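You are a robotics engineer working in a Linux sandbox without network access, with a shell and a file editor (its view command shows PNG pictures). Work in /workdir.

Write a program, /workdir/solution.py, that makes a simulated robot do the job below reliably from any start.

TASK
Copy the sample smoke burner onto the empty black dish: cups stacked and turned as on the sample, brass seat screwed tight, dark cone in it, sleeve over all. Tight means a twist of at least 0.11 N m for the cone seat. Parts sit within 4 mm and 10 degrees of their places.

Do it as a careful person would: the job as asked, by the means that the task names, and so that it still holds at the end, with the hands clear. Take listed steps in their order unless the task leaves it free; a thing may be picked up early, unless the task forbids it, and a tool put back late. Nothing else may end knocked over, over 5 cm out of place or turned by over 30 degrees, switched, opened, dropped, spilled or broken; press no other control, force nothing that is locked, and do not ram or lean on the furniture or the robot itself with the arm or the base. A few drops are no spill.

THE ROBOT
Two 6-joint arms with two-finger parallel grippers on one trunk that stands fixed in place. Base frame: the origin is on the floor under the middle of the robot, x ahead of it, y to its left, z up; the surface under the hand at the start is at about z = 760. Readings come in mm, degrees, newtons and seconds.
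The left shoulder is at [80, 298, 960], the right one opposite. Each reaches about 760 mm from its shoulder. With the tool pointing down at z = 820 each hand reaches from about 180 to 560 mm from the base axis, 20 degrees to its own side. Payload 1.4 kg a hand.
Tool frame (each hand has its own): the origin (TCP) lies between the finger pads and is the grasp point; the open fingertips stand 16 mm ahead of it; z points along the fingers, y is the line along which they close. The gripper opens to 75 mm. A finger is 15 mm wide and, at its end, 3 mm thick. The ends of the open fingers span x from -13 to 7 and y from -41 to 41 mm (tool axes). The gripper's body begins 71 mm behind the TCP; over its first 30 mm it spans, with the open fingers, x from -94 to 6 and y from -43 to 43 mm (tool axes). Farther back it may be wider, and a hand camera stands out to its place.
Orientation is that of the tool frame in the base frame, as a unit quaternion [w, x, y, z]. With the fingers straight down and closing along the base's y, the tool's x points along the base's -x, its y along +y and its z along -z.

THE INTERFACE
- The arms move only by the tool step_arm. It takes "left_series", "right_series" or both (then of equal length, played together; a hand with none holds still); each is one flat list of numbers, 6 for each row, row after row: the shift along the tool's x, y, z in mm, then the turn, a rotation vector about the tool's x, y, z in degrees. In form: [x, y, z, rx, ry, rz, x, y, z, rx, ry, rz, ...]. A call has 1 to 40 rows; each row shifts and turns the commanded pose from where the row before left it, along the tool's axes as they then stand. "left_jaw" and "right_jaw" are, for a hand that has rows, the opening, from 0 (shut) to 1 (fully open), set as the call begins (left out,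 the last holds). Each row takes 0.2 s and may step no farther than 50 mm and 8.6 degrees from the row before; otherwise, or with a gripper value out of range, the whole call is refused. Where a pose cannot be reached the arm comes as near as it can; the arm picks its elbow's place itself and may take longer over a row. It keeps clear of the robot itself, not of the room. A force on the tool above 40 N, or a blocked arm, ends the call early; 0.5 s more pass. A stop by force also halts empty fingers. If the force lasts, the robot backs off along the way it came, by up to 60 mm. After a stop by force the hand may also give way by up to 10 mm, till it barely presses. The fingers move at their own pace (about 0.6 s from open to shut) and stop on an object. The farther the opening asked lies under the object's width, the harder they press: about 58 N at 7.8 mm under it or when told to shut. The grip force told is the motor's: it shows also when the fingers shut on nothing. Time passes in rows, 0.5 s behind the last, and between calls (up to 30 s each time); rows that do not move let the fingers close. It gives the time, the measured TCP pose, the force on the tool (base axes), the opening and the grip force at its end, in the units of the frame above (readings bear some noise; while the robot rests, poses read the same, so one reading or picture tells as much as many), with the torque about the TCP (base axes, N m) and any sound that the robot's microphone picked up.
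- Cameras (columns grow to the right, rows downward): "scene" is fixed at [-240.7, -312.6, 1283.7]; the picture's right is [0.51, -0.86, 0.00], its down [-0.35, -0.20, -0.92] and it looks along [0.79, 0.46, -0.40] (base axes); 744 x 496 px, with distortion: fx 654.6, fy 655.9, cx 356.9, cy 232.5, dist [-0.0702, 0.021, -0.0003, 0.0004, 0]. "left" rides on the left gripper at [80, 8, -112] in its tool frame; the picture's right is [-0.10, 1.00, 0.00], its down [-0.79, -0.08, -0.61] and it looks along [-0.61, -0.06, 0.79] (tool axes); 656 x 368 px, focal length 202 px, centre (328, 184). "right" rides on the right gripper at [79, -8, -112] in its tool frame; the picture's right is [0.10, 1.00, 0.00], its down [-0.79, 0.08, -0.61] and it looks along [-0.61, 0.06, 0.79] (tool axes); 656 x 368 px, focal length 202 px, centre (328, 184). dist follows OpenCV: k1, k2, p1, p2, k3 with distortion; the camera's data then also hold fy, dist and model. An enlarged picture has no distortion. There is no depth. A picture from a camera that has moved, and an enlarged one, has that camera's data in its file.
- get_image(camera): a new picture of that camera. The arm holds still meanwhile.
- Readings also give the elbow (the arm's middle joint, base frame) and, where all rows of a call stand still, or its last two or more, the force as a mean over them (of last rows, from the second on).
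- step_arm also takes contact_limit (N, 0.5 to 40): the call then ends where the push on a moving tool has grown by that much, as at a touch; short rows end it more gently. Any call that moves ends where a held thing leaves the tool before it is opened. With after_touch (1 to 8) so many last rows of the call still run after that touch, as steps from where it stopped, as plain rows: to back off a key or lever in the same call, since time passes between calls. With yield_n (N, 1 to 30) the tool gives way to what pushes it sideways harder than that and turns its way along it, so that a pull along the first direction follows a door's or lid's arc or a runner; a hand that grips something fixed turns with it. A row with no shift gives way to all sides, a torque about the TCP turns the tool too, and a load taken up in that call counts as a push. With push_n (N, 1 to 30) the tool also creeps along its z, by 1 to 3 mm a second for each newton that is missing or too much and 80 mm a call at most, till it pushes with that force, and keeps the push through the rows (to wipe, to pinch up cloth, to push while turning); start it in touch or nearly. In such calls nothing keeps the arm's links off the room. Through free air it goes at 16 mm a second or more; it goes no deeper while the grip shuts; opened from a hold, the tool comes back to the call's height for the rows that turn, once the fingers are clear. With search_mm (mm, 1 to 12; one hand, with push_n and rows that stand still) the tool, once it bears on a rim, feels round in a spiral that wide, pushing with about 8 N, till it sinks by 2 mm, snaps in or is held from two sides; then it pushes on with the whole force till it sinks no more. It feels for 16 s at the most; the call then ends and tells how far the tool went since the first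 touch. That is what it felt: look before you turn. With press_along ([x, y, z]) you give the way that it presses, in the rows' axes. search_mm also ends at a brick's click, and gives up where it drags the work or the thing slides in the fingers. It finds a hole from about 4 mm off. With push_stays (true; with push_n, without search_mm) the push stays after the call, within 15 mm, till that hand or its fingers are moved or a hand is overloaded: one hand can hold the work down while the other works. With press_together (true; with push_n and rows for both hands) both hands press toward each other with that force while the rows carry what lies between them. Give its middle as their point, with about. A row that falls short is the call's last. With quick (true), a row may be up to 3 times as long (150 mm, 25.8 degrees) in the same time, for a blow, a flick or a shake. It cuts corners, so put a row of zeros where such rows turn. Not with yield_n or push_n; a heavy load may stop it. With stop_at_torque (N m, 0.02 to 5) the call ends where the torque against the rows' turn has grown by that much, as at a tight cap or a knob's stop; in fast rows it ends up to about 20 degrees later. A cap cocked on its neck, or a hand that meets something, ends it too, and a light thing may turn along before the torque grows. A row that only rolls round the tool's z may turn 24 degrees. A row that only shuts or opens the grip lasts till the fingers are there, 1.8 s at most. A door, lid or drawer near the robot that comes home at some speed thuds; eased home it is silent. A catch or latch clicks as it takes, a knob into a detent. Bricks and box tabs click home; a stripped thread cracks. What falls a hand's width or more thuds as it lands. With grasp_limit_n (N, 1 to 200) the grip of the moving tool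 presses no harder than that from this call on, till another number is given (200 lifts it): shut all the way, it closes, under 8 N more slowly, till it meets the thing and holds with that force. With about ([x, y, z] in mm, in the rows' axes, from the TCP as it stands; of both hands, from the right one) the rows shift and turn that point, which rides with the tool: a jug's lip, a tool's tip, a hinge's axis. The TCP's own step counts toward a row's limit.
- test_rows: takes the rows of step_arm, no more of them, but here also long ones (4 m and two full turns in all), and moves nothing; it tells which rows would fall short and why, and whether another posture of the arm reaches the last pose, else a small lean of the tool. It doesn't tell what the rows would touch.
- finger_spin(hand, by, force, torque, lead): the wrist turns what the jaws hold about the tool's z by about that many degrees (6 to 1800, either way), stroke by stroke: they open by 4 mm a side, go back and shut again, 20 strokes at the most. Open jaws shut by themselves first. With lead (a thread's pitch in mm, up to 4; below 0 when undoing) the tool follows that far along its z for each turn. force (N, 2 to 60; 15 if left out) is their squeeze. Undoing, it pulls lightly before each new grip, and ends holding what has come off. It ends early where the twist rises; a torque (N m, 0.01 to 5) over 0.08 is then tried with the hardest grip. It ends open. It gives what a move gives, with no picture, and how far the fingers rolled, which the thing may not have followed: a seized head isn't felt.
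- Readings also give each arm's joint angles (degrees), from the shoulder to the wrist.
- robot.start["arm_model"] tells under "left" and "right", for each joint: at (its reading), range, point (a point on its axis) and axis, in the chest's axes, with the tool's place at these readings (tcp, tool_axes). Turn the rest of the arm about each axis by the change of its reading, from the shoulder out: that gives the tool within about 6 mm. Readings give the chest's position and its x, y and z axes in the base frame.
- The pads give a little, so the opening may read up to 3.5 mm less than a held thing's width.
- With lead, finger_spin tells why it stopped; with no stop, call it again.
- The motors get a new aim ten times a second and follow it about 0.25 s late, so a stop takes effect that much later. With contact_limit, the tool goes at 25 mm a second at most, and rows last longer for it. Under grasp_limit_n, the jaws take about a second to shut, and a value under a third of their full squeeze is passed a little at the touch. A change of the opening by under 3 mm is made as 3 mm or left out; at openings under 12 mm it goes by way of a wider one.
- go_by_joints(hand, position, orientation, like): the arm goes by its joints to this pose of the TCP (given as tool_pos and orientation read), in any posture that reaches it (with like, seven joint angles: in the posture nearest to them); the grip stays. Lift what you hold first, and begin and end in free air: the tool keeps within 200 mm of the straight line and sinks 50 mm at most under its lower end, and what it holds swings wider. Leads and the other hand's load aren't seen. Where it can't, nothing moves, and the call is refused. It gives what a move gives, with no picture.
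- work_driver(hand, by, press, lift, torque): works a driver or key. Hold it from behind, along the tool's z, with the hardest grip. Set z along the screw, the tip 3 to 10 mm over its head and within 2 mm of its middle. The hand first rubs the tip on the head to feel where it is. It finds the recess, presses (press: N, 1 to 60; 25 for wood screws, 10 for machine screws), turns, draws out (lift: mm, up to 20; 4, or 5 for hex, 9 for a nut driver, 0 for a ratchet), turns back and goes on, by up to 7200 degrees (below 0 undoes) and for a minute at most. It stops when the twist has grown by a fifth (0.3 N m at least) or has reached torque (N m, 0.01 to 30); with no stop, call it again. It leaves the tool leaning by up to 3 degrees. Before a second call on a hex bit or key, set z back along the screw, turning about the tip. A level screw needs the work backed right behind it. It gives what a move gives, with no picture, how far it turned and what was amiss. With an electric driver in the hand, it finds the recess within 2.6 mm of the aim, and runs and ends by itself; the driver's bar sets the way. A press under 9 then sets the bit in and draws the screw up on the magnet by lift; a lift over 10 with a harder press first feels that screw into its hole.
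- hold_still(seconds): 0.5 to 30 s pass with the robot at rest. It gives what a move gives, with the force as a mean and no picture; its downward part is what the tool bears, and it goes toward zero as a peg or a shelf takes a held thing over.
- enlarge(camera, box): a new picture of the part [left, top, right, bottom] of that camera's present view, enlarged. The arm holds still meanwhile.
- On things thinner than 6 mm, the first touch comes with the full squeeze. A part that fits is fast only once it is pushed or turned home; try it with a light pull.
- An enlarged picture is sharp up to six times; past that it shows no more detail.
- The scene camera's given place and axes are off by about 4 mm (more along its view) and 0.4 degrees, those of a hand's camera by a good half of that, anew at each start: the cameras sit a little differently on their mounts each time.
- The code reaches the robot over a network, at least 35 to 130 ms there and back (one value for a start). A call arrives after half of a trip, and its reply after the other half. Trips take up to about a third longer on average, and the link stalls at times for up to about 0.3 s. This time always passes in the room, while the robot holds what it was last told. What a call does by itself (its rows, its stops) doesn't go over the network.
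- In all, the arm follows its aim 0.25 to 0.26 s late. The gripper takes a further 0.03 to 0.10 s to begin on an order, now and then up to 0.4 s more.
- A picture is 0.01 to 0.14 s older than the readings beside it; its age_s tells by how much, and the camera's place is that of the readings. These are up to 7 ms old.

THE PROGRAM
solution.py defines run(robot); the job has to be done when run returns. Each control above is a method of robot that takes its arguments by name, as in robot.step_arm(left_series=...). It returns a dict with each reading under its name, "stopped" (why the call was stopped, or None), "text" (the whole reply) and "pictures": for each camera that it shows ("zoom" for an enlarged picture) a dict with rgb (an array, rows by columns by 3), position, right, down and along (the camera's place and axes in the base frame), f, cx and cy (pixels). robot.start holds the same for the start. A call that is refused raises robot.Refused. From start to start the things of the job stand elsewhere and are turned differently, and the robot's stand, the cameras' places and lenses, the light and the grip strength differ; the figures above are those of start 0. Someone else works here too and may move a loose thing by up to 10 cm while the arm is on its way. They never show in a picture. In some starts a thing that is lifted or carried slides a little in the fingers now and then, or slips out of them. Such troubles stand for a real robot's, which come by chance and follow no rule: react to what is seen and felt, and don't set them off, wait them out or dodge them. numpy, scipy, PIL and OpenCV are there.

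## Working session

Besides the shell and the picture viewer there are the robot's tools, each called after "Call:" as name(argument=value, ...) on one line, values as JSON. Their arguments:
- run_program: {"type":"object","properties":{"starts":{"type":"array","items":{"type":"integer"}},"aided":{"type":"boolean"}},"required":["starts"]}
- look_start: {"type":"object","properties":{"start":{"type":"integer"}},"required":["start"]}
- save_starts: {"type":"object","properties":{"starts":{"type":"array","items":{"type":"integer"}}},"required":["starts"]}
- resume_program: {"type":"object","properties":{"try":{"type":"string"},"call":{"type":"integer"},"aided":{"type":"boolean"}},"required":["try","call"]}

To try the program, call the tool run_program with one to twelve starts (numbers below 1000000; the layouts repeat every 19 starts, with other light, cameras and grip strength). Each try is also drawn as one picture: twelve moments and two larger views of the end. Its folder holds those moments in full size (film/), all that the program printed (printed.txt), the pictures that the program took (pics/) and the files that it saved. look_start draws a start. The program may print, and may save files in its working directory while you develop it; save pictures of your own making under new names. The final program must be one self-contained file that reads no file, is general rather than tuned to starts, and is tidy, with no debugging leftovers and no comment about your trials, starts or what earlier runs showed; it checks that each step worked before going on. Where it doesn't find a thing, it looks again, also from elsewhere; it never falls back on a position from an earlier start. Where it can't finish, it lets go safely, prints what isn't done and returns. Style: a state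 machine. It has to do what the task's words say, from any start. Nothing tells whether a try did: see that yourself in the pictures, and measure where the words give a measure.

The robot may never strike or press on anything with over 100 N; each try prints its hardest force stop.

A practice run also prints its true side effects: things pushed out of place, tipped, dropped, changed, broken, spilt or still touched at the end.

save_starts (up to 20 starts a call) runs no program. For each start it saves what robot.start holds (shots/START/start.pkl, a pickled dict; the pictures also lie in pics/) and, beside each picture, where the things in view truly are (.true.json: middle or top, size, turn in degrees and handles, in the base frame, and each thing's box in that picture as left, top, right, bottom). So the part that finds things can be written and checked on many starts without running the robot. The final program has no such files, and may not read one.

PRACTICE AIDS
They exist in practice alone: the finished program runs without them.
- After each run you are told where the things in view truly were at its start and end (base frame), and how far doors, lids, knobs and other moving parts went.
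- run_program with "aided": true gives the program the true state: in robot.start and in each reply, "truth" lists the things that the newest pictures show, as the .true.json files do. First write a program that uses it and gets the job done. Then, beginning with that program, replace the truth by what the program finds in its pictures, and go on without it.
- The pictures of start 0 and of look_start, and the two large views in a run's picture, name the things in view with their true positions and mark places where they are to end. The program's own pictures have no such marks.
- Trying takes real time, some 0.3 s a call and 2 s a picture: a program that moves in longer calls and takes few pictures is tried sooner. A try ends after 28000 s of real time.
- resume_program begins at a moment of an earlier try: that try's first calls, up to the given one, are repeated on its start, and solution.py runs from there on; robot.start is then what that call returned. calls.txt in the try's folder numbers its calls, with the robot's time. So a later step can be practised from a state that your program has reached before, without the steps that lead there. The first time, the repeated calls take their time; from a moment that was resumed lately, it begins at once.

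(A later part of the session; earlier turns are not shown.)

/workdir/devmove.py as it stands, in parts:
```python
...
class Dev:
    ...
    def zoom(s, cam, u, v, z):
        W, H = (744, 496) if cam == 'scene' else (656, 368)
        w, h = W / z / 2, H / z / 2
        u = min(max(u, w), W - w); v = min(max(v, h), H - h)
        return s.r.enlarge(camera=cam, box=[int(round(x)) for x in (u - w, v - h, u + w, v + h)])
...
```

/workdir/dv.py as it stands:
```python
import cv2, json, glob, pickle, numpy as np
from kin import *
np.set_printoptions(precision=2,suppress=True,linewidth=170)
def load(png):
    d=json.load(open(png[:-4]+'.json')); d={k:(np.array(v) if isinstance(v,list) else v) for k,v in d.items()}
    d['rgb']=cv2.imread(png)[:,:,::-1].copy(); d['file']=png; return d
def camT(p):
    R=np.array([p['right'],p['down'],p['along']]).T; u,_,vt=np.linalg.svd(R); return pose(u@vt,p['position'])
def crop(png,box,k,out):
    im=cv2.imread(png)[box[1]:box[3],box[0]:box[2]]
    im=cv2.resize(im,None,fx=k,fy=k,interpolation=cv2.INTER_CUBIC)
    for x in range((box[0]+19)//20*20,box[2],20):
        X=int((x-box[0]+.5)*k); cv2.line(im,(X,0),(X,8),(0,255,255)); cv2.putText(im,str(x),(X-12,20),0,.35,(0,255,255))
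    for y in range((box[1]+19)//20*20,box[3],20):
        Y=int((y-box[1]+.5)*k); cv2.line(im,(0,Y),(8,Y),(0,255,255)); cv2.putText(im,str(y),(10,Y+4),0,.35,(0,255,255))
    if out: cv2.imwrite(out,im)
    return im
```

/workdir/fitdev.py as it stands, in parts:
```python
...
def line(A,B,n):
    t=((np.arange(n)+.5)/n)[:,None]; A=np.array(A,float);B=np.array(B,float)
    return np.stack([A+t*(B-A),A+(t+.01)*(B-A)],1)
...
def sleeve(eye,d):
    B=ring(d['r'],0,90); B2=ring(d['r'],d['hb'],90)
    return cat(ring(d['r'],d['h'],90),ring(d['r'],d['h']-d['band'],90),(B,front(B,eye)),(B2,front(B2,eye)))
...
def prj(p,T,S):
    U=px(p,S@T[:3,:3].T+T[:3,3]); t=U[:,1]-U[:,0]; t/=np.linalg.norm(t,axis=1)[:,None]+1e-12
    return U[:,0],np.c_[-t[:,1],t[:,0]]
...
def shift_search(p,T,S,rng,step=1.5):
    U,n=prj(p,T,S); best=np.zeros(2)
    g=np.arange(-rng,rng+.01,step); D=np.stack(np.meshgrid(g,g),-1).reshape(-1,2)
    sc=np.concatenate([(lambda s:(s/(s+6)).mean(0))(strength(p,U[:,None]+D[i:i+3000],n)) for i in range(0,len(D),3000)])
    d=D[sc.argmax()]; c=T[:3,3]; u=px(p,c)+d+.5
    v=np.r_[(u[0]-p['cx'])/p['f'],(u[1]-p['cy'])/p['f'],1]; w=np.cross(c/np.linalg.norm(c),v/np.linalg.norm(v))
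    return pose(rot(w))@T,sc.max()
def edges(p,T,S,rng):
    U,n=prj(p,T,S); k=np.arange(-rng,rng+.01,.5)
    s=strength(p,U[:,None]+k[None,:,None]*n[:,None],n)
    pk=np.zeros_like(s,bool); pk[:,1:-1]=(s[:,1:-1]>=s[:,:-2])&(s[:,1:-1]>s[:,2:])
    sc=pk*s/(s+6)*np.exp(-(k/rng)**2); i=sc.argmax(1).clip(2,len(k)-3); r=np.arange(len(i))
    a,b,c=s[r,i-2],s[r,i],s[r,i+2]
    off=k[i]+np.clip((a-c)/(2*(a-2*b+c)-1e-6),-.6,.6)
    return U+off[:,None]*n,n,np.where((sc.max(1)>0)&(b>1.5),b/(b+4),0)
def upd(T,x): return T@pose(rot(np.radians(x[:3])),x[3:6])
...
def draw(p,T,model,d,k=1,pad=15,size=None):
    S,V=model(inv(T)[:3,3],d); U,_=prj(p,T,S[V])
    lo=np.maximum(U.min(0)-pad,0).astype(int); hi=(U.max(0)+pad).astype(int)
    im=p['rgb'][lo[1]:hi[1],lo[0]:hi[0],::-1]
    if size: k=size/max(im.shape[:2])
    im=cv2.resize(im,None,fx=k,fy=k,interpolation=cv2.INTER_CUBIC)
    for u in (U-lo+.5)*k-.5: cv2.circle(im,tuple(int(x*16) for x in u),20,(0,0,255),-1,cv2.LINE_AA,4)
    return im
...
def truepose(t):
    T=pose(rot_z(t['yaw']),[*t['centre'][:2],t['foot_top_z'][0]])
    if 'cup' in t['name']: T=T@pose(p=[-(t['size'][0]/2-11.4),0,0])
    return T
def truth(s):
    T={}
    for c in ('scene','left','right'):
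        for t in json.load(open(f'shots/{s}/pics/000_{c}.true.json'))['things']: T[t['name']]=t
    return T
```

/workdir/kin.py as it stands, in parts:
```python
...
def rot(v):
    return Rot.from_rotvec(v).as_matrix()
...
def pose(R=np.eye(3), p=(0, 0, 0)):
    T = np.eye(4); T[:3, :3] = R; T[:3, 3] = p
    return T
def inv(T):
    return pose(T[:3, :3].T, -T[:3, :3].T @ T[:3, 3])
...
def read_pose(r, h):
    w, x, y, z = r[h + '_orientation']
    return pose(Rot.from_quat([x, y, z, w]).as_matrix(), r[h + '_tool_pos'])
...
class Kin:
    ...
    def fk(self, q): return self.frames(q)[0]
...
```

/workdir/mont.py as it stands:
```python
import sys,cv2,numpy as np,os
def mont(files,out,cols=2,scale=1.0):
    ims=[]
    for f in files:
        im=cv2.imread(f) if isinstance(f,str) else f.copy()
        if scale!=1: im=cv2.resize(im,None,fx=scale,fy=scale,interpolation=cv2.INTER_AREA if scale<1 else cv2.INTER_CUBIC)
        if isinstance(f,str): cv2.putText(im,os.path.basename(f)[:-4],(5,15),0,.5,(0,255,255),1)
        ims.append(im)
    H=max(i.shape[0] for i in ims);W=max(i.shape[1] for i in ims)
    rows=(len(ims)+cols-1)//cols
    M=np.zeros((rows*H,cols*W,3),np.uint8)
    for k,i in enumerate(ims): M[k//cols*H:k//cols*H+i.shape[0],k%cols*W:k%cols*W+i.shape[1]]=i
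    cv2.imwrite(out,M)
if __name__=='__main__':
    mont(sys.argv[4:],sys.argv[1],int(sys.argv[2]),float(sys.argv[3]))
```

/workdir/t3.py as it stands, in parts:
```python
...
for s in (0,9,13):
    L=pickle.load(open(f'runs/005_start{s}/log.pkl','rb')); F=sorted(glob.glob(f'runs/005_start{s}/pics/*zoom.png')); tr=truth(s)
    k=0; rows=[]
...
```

View /workdir/v/a.png

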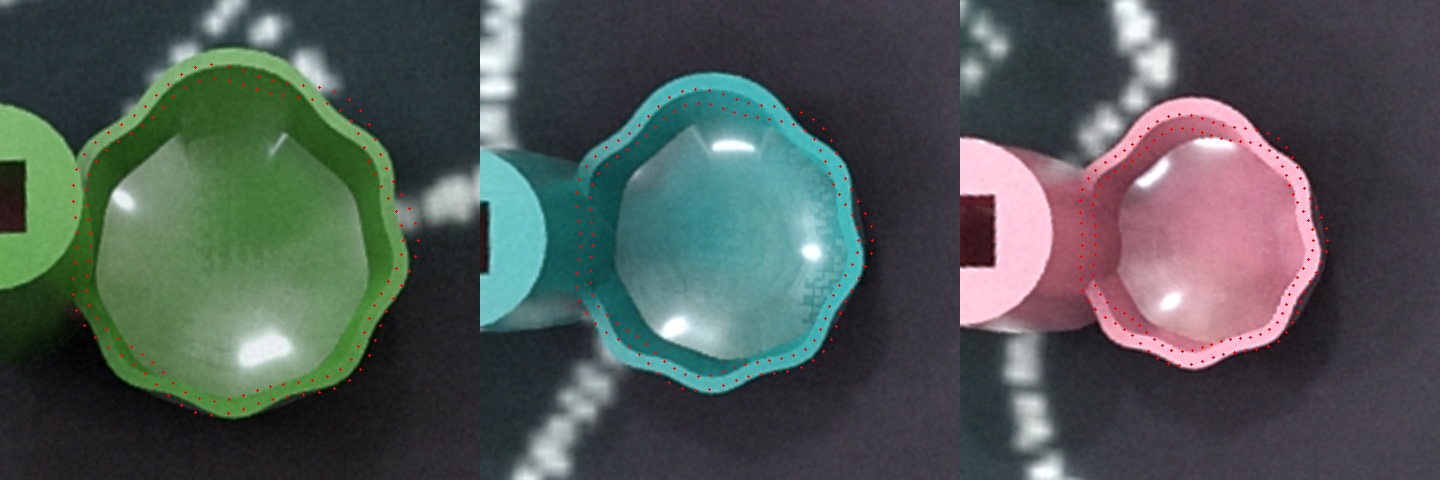

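View /workdir/v/b.png

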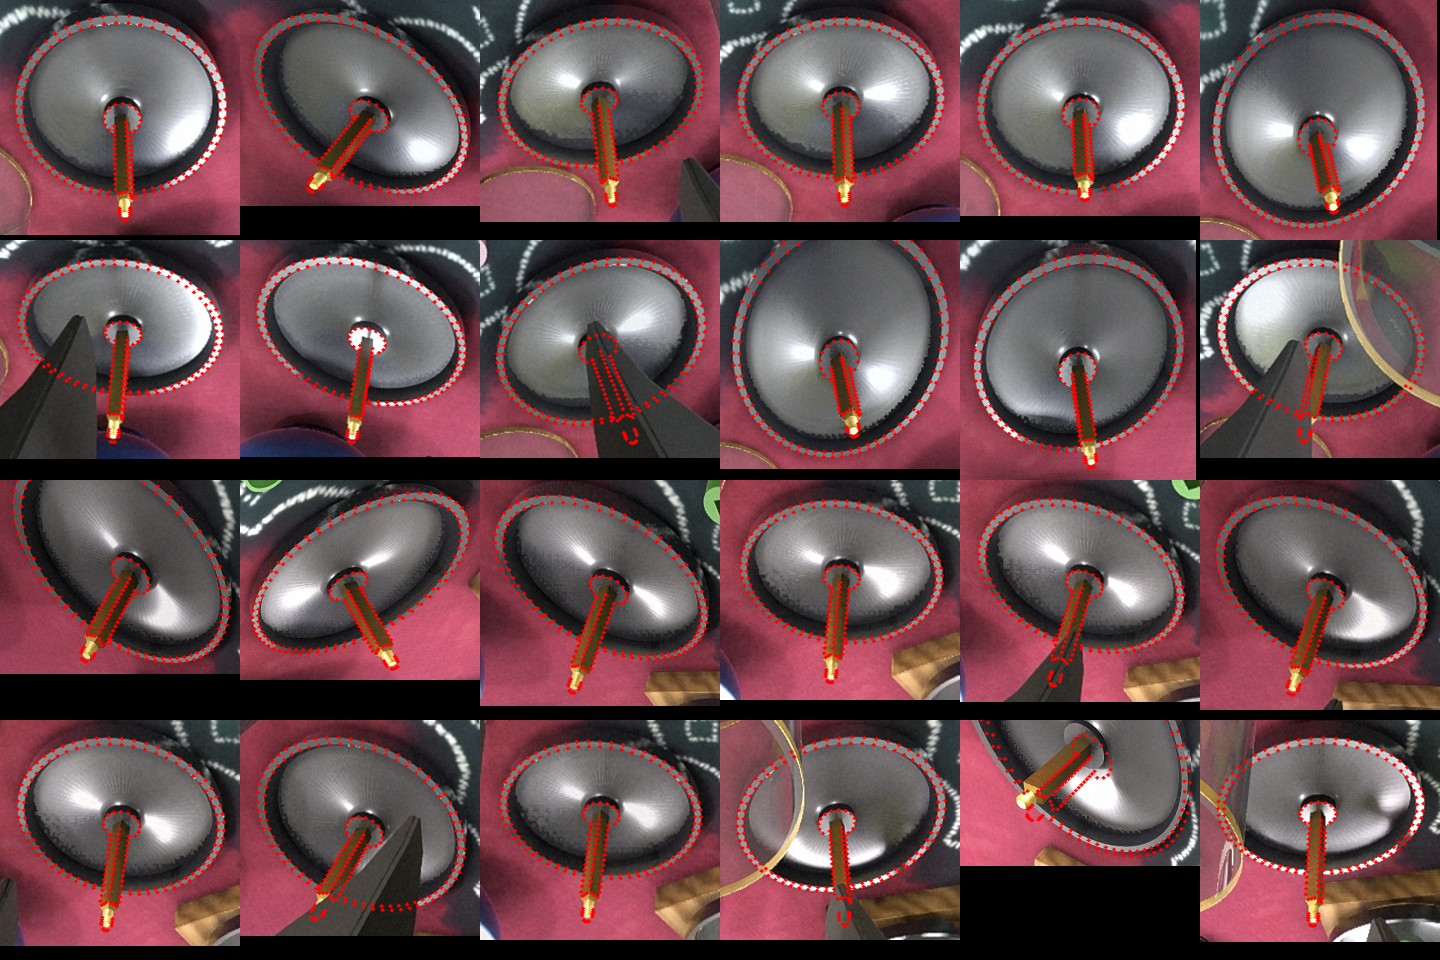

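```bash
cd /workdir; cat > t4.py <<'E'
from fitdev import *
D=pickle.load(open('cal.pkl','rb'))
for mode in ('joints','tool','both'):
  print(mode)
  for s,(st,rows) in D.items():
    W=truepose(truth(s)['burner dish'])
    for h in ('left','right'):
        k=Kin(st,h); R=[r for r in rows if r[0]==h and r[4]>.6]
        mount=inv(read_pose(st,h))@camT(st['pictures'][h])
        sj={'joints':3,'tool':.01,'both':3}[mode]; stl=[.25,.25,.25,2,2,2] if mode=='joints' else [4,4,4,5,5,5]
        def res(x,raw=False):
            out=[]
            for _,q,Tt,true,g,f,T in R:
                C=upd(k.fk(q+x[:6])@inv(k.fk(q))@Tt,x[6:12])@mount
                E=C@T
                rv=np.degrees(Rot.from_matrix(E[:3,:3]@W[:3,:3].T).as_rotvec())
                out.append(np.r_[rv[:2],rv[2]-x[12],(E@[0,0,30,1]-W@[0,0,30,1])[:3]])
            out=np.array(out)
            if raw: return out
            return np.r_[(out/[.3,.3,2,1,1,1]).ravel(),x[:6]/sj,x[6:12]/stl,x[12]/.5]
        x=least_squares(res,np.zeros(13),loss='soft_l1').x
        print(s,h[0],len(R),'q',x[:6].round(1),'tool',x[6:12].round(1),'rms',np.sqrt((res(x,True)**2).mean(0)).round(2))
E
python3 t4.py
```

```text
joints
0 l 11 q [-0.1  0.3  0.6  0.   0.8  0.6] tool [ 0.   0.1  0.  -1.4 -1.9  0.7] rms [0.16 0.14 1.03 0.6  1.48 0.67]
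0 r 11 q [ 1.2 -0.7  1.6 -2.7  1.9 -1.8] tool [-0.4  0.1 -0.   0.1  1.3  0.2] rms [0.13 0.1  1.18 0.77 0.86 0.96]
9 l 10 q [ 0.7 -0.6  1.1 -1.4  1.7  0.6] tool [-0.   0.  -0.  -1.6 -0.1  1.4] rms [0.36 0.18 1.08 0.28 0.91 0.72]
9 r 8 q [ 0.4  0.2  1.5 -1.8 -0.3 -5.5] tool [ 0.2 -0.  -0.  -0.7  0.8 -0.4] rms [0.32 0.27 0.86 0.73 1.14 2.17]
13 l 10 q [ 1.  -3.3  3.9 -4.6  0.3  1.6] tool [ 0.1 -0.2  0.   3.2 -2.4 -1.2] rms [0.15 0.16 0.93 1.82 1.77 3.22]
13 r 12 q [-1.2  0.7  0.   0.8 -2.   1.8] tool [ 0.  -0.2  0.  -0.2 -0.4 -0.6] rms [0.27 0.36 1.32 0.58 1.67 1.03]
tool
0 l 11 q [-0.  0.  0.  0.  0.  0.] tool [-0.9  0.8 -1.1  1.6 -0.5  4.8] rms [0.44 0.58 1.12 3.33 2.22 1.02]
0 r 11 q [-0. -0. -0. -0.  0. -0.] tool [ 1.4 -1.4 -2.8 -3.4  2.6  2.9] rms [0.95 0.71 1.12 1.97 4.45 4.22]
9 l 10 q [-0. -0. -0. -0.  0.  0.] tool [-1.8  0.9 -1.2 -2.1 -0.5  4.4] rms [0.36 1.34 1.35 3.48 0.96 2.28]
9 r 8 q [ 0. -0. -0. -0. -0. -0.] tool [-0.1 -0.  -5.9  0.8 -0.3  6.9] rms [0.27 0.19 0.87 1.88 2.93 2.7 ]
13 l 10 q [ 0. -0. -0. -0. -0.  0.] tool [ 0.4 -3.6 -0.5 -0.6 -7.8 -6.3] rms [1.4  1.58 0.86 6.88 4.33 4.41]
13 r 12 q [ 0.  0.  0.  0. -0.  0.] tool [-1.1  1.7  2.3  3.5 -2.1  4.2] rms [1.12 0.6  1.21 3.54 4.91 2.75]
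both
0 l 11 q [-0.1  0.3  0.6  0.   0.8  0.5] tool [ 0.   0.2 -0.1 -1.5 -2.1  1. ] rms [0.15 0.14 1.03 0.6  1.48 0.66]
0 r 11 q [ 1.2 -0.9  1.7 -2.7  2.  -0.5] tool [-0.5  0.2 -1.5 -0.   0.3  0.6] rms [0.13 0.1  1.2  0.71 0.89 0.89]
9 l 10 q [ 0.7 -0.6  1.  -1.2  1.7  0.1] tool [-0.   0.  -0.6 -1.4 -0.5  2.4] rms [0.36 0.18 1.08 0.32 0.89 0.76]
9 r 8 q [ 0.3  0.2  1.7 -2.  -0.4 -2.2] tool [ 0.3 -0.  -3.4 -0.9 -1.2 -1.1] rms [0.34 0.28 0.86 0.66 1.1  2.17]
13 l 10 q [ 0.9 -3.   3.6 -4.5  0.3  1.2] tool [ 0.1 -0.4 -0.4  3.8 -3.  -2.1] rms [0.17 0.18 0.94 1.78 1.79 3.05]
13 r 12 q [-1.2  0.8  0.   0.8 -2.   0.9] tool [ 0.  -0.3  1.  -0.1  0.3 -1.1] rms [0.28 0.37 1.32 0.57 1.62 1.02]
```

```bash
cd /workdir
cat > t5.py <<'E'
from fitdev import *
from mont import mont
ims=[]
for s in range(19):
    d=pickle.load(open(f'shots/{s}/start.pkl','rb'))
    M={h:inv(read_pose(d,h))@camT(d['pictures'][h]) for h in ('left','right')}
    if s<8: print(s,*[(M[h][:3,3].round(1),np.degrees(Rot.from_matrix(M[h][:3,:3]).as_rotvec()).round(1),d['pictures'][h]['f']) for h in M])
    if s<12: ims.append(crop(f'shots/{s}/pics/000_right.png',(250,135,410,225),3,None))
mont(ims,'v/a.png',3)
E
python3 t5.py
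```

```text
0 (array([  79.4,    8.1, -112.7]), array([-28.4, -31.4,  91.7]), 202.5) (array([  79.2,   -7.1, -113. ]), array([-30.5, -27.8,  81.1]), 202.5)
1 (array([  79.7,    7.7, -112.7]), array([-28.4, -31.4,  91.8]), 202.5) (array([  79.1,   -7.4, -113.1]), array([-30.6, -27.8,  81.1]), 202.5)
2 (array([  79.2,    7.8, -112.7]), array([-28.6, -31.4,  91.8]), 202.5) (array([  79.2,   -7.5, -113.2]), array([-30.7, -27.7,  81.1]), 202.5)
3 (array([  79.4,    7.5, -112.6]), array([-28.5, -31.4,  91.9]), 202.5) (array([  79.6,   -7.2, -113. ]), array([-30.6, -27.8,  81.2]), 202.5)
4 (array([  79.5,    8. , -112.8]), array([-28.3, -31.3,  91.8]), 202.5) (array([  79.3,   -7.2, -113.1]), array([-30.5, -27.6,  81. ]), 202.5)
5 (array([  79.5,    8.2, -112.7]), array([-28.3, -31.4,  91.8]), 202.5) (array([  79. ,   -7.5, -113. ]), array([-30.5, -27.7,  81.2]), 202.5)
6 (array([  79.5,    7.4, -112.4]), array([-28.6, -31.3,  91.8]), 202.5) (array([  79.4,   -7.1, -113. ]), array([-30.6, -27.8,  81.2]), 202.5)
7 (array([  79.7,    7.7, -112.7]), array([-28.6, -31.3,  91.8]), 202.5) (array([  79.6,   -7.6, -112.5]), array([-30.7, -27.7,  81.1]), 202.5)
```

View /workdir/v/a.png

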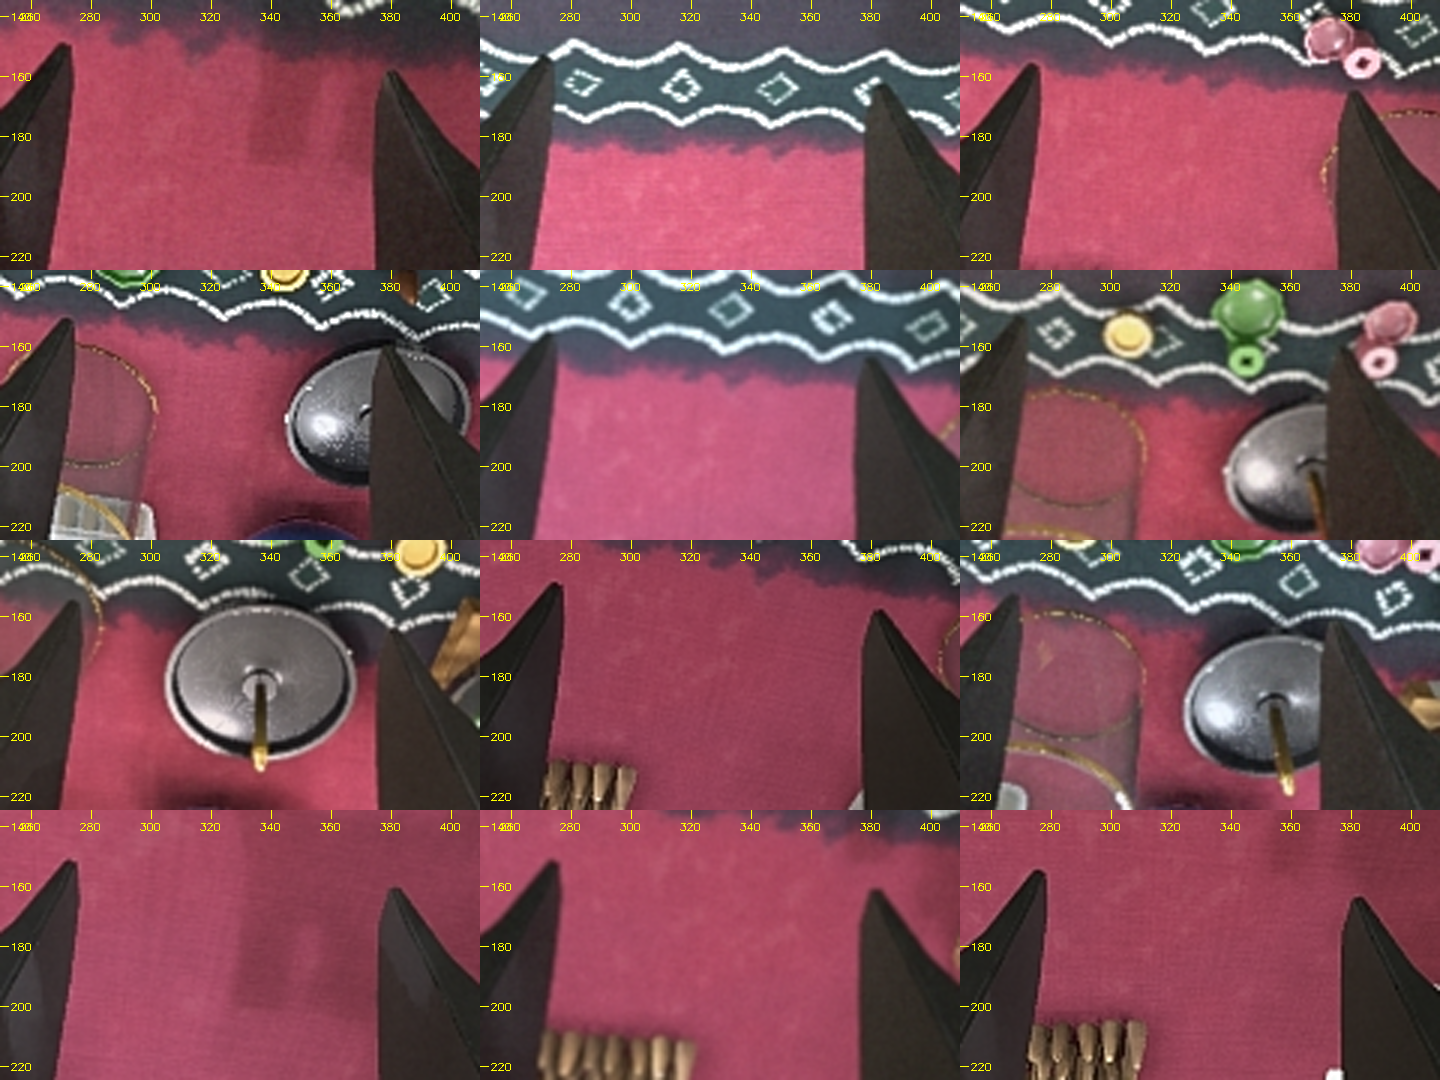

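```bash
cd /workdir; cat > t6.py <<'E'
from fitdev import *
from mont import mont
FING=dict(x0=4,y0=3.5,x1=5,y1=8,x2=6,y2=22,bx0=-9,by0=0,bx1=-40,by1=1,tx=4,tz=16)
def finger(d,gap):
    S=np.concatenate([line([d['x0'],d['y0'],14],[d['x1'],d['y1'],-4],10),line([d['x1b'],d['y1b'],-14],[d['x2'],d['y2'],-40],10),line([d['bx0'],d['by0'],12],[d['bx1'],d['by1'],-30],16),line([d['tx'],.3,d['tz']],[d['tx'],2.2,d['tz']],3)])
    S=S+[0,gap/2,0]
    return np.concatenate([S,S*[1,-1,1]])
FING.update(x1b=5,y1b=11)
items=[]
for s in range(19):
    d=pickle.load(open(f'shots/{s}/start.pkl','rb'))
    for h in ('left','right'):
        p=dict(d['pictures'][h]); items.append((p,(s,h),75))
for f,g in (('007',75),('011',22.1),('016',22.1),('021',22.1)): items.append((load(f'runs/004_start13/pics/{f}_zoom.png'),(13,'right'),g))
for s in (0,9,13):
    F=sorted(glob.glob(f'runs/005_start{s}/pics/*zoom.png'))
    for i,f in enumerate(F[7:]): items.append((load(f),(s,'left' if i<12 else 'right'),75))
M={}
for h in ('left','right'):
    Ms=[inv(read_pose(d,h))@camT(d['pictures'][h]) for d in (pickle.load(open(f'shots/{s}/start.pkl','rb')) for s in range(19))]
    M[h]=pose(Rot.from_matrix([m[:3,:3] for m in Ms]).mean().as_matrix(),np.mean([m[:3,3] for m in Ms],0))
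    print(h,M[h][:3,3],np.degrees(Rot.from_matrix(M[h][:3,:3]).as_rotvec()))
keys=sorted({k for _,k,_ in items}); X=np.zeros((len(keys),6)); d=dict(FING); free=list(d)
def camtool(h,x): return inv(M[h]@pose(rot(np.radians(x[:3])),x[3:]))
for i,k in enumerate(keys):
    p=[p for p,kk,g in items if kk==k][0]; T0=camtool(k[1],X[i]); T,_=shift_search(p,T0,finger(d,75),7,.5)
    X[i,3:]=T0[:3,3]-T[:3,3]
from scipy.sparse import lil_matrix
for rng in (4,4,3,2.5,2,2):
    obs=[edges(p,camtool(k[1],X[keys.index(k)]),finger(d,g),rng*(2 if p['f']>300 and rng>2 else 1)) for p,k,g in items]
    def res(y):
        dd=dict(zip(free,y[X.size:])); x=y[:X.size].reshape(-1,6); Sg={g:finger(dd,g) for g in (75,22.1)}; out=[]
        for (p,k,g),(Q,n,w) in zip(items,obs):
            e=((prj(p,camtool(k[1],x[keys.index(k)]),Sg[g])[0]-Q)*n).sum(1); c=rng/4
            out.append(w*np.sign(e)*c*np.sqrt(np.log1p((e/c)**2))/.4*(3 if g<70 else 1))
        return np.concatenate(out+[(x/[.2,.2,.2,1.5,1.5,1.5]).ravel(),(y[X.size:]-list(FING.values()))/10])
    n=len(finger(d,75)); A=lil_matrix((n*len(items)+X.size+len(free),X.size+len(free)))
    for j,(p,k,g) in enumerate(items): i=keys.index(k); A[j*n:j*n+n,6*i:6*i+6]=1; A[j*n:j*n+n,X.size:]=1
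    for j in range(X.size+len(free)): A[n*len(items)+j,j]=1
    y=least_squares(res,np.r_[X.ravel(),[d[k] for k in free]],jac_sparsity=A,max_nfev=12,x_scale='jac').x
    X=y[:X.size].reshape(-1,6); d=dict(zip(free,y[X.size:]))
print({k:round(float(v),2) for k,v in d.items()}); print(X.mean(0),X.std(0))
mont([draw(p,camtool(k[1],X[keys.index(k)]),lambda e,dd:(finger(d,g),np.ones(n,bool)),d,size=700) for p,k,g in (items[38],items[39])],'v/a.png',2)
E
time python3 t6.py
```

```text
left [  79.55    7.79 -112.65] [-28.45 -31.38  91.78]
right [  79.24   -7.35 -113.05] [-30.59 -27.74  81.11]
{'x0': 5.78, 'y0': 2.43, 'x1': 5.69, 'y1': 5.73, 'x2': 5.76, 'y2': 18.62, 'bx0': -5.5, 'by0': -0.71, 'bx1': -45.65, 'by1': 1.91, 'tx': 5.39, 'tz': 13.95, 'x1b': 5.86, 'y1b': 7.55}
[-0.   -0.01 -0.01 -0.08  0.01  0.02] [0.13 0.09 0.12 1.4  1.48 2.04]
real	0m17.676s
user	0m16.696s
sys	0m0.654s
```

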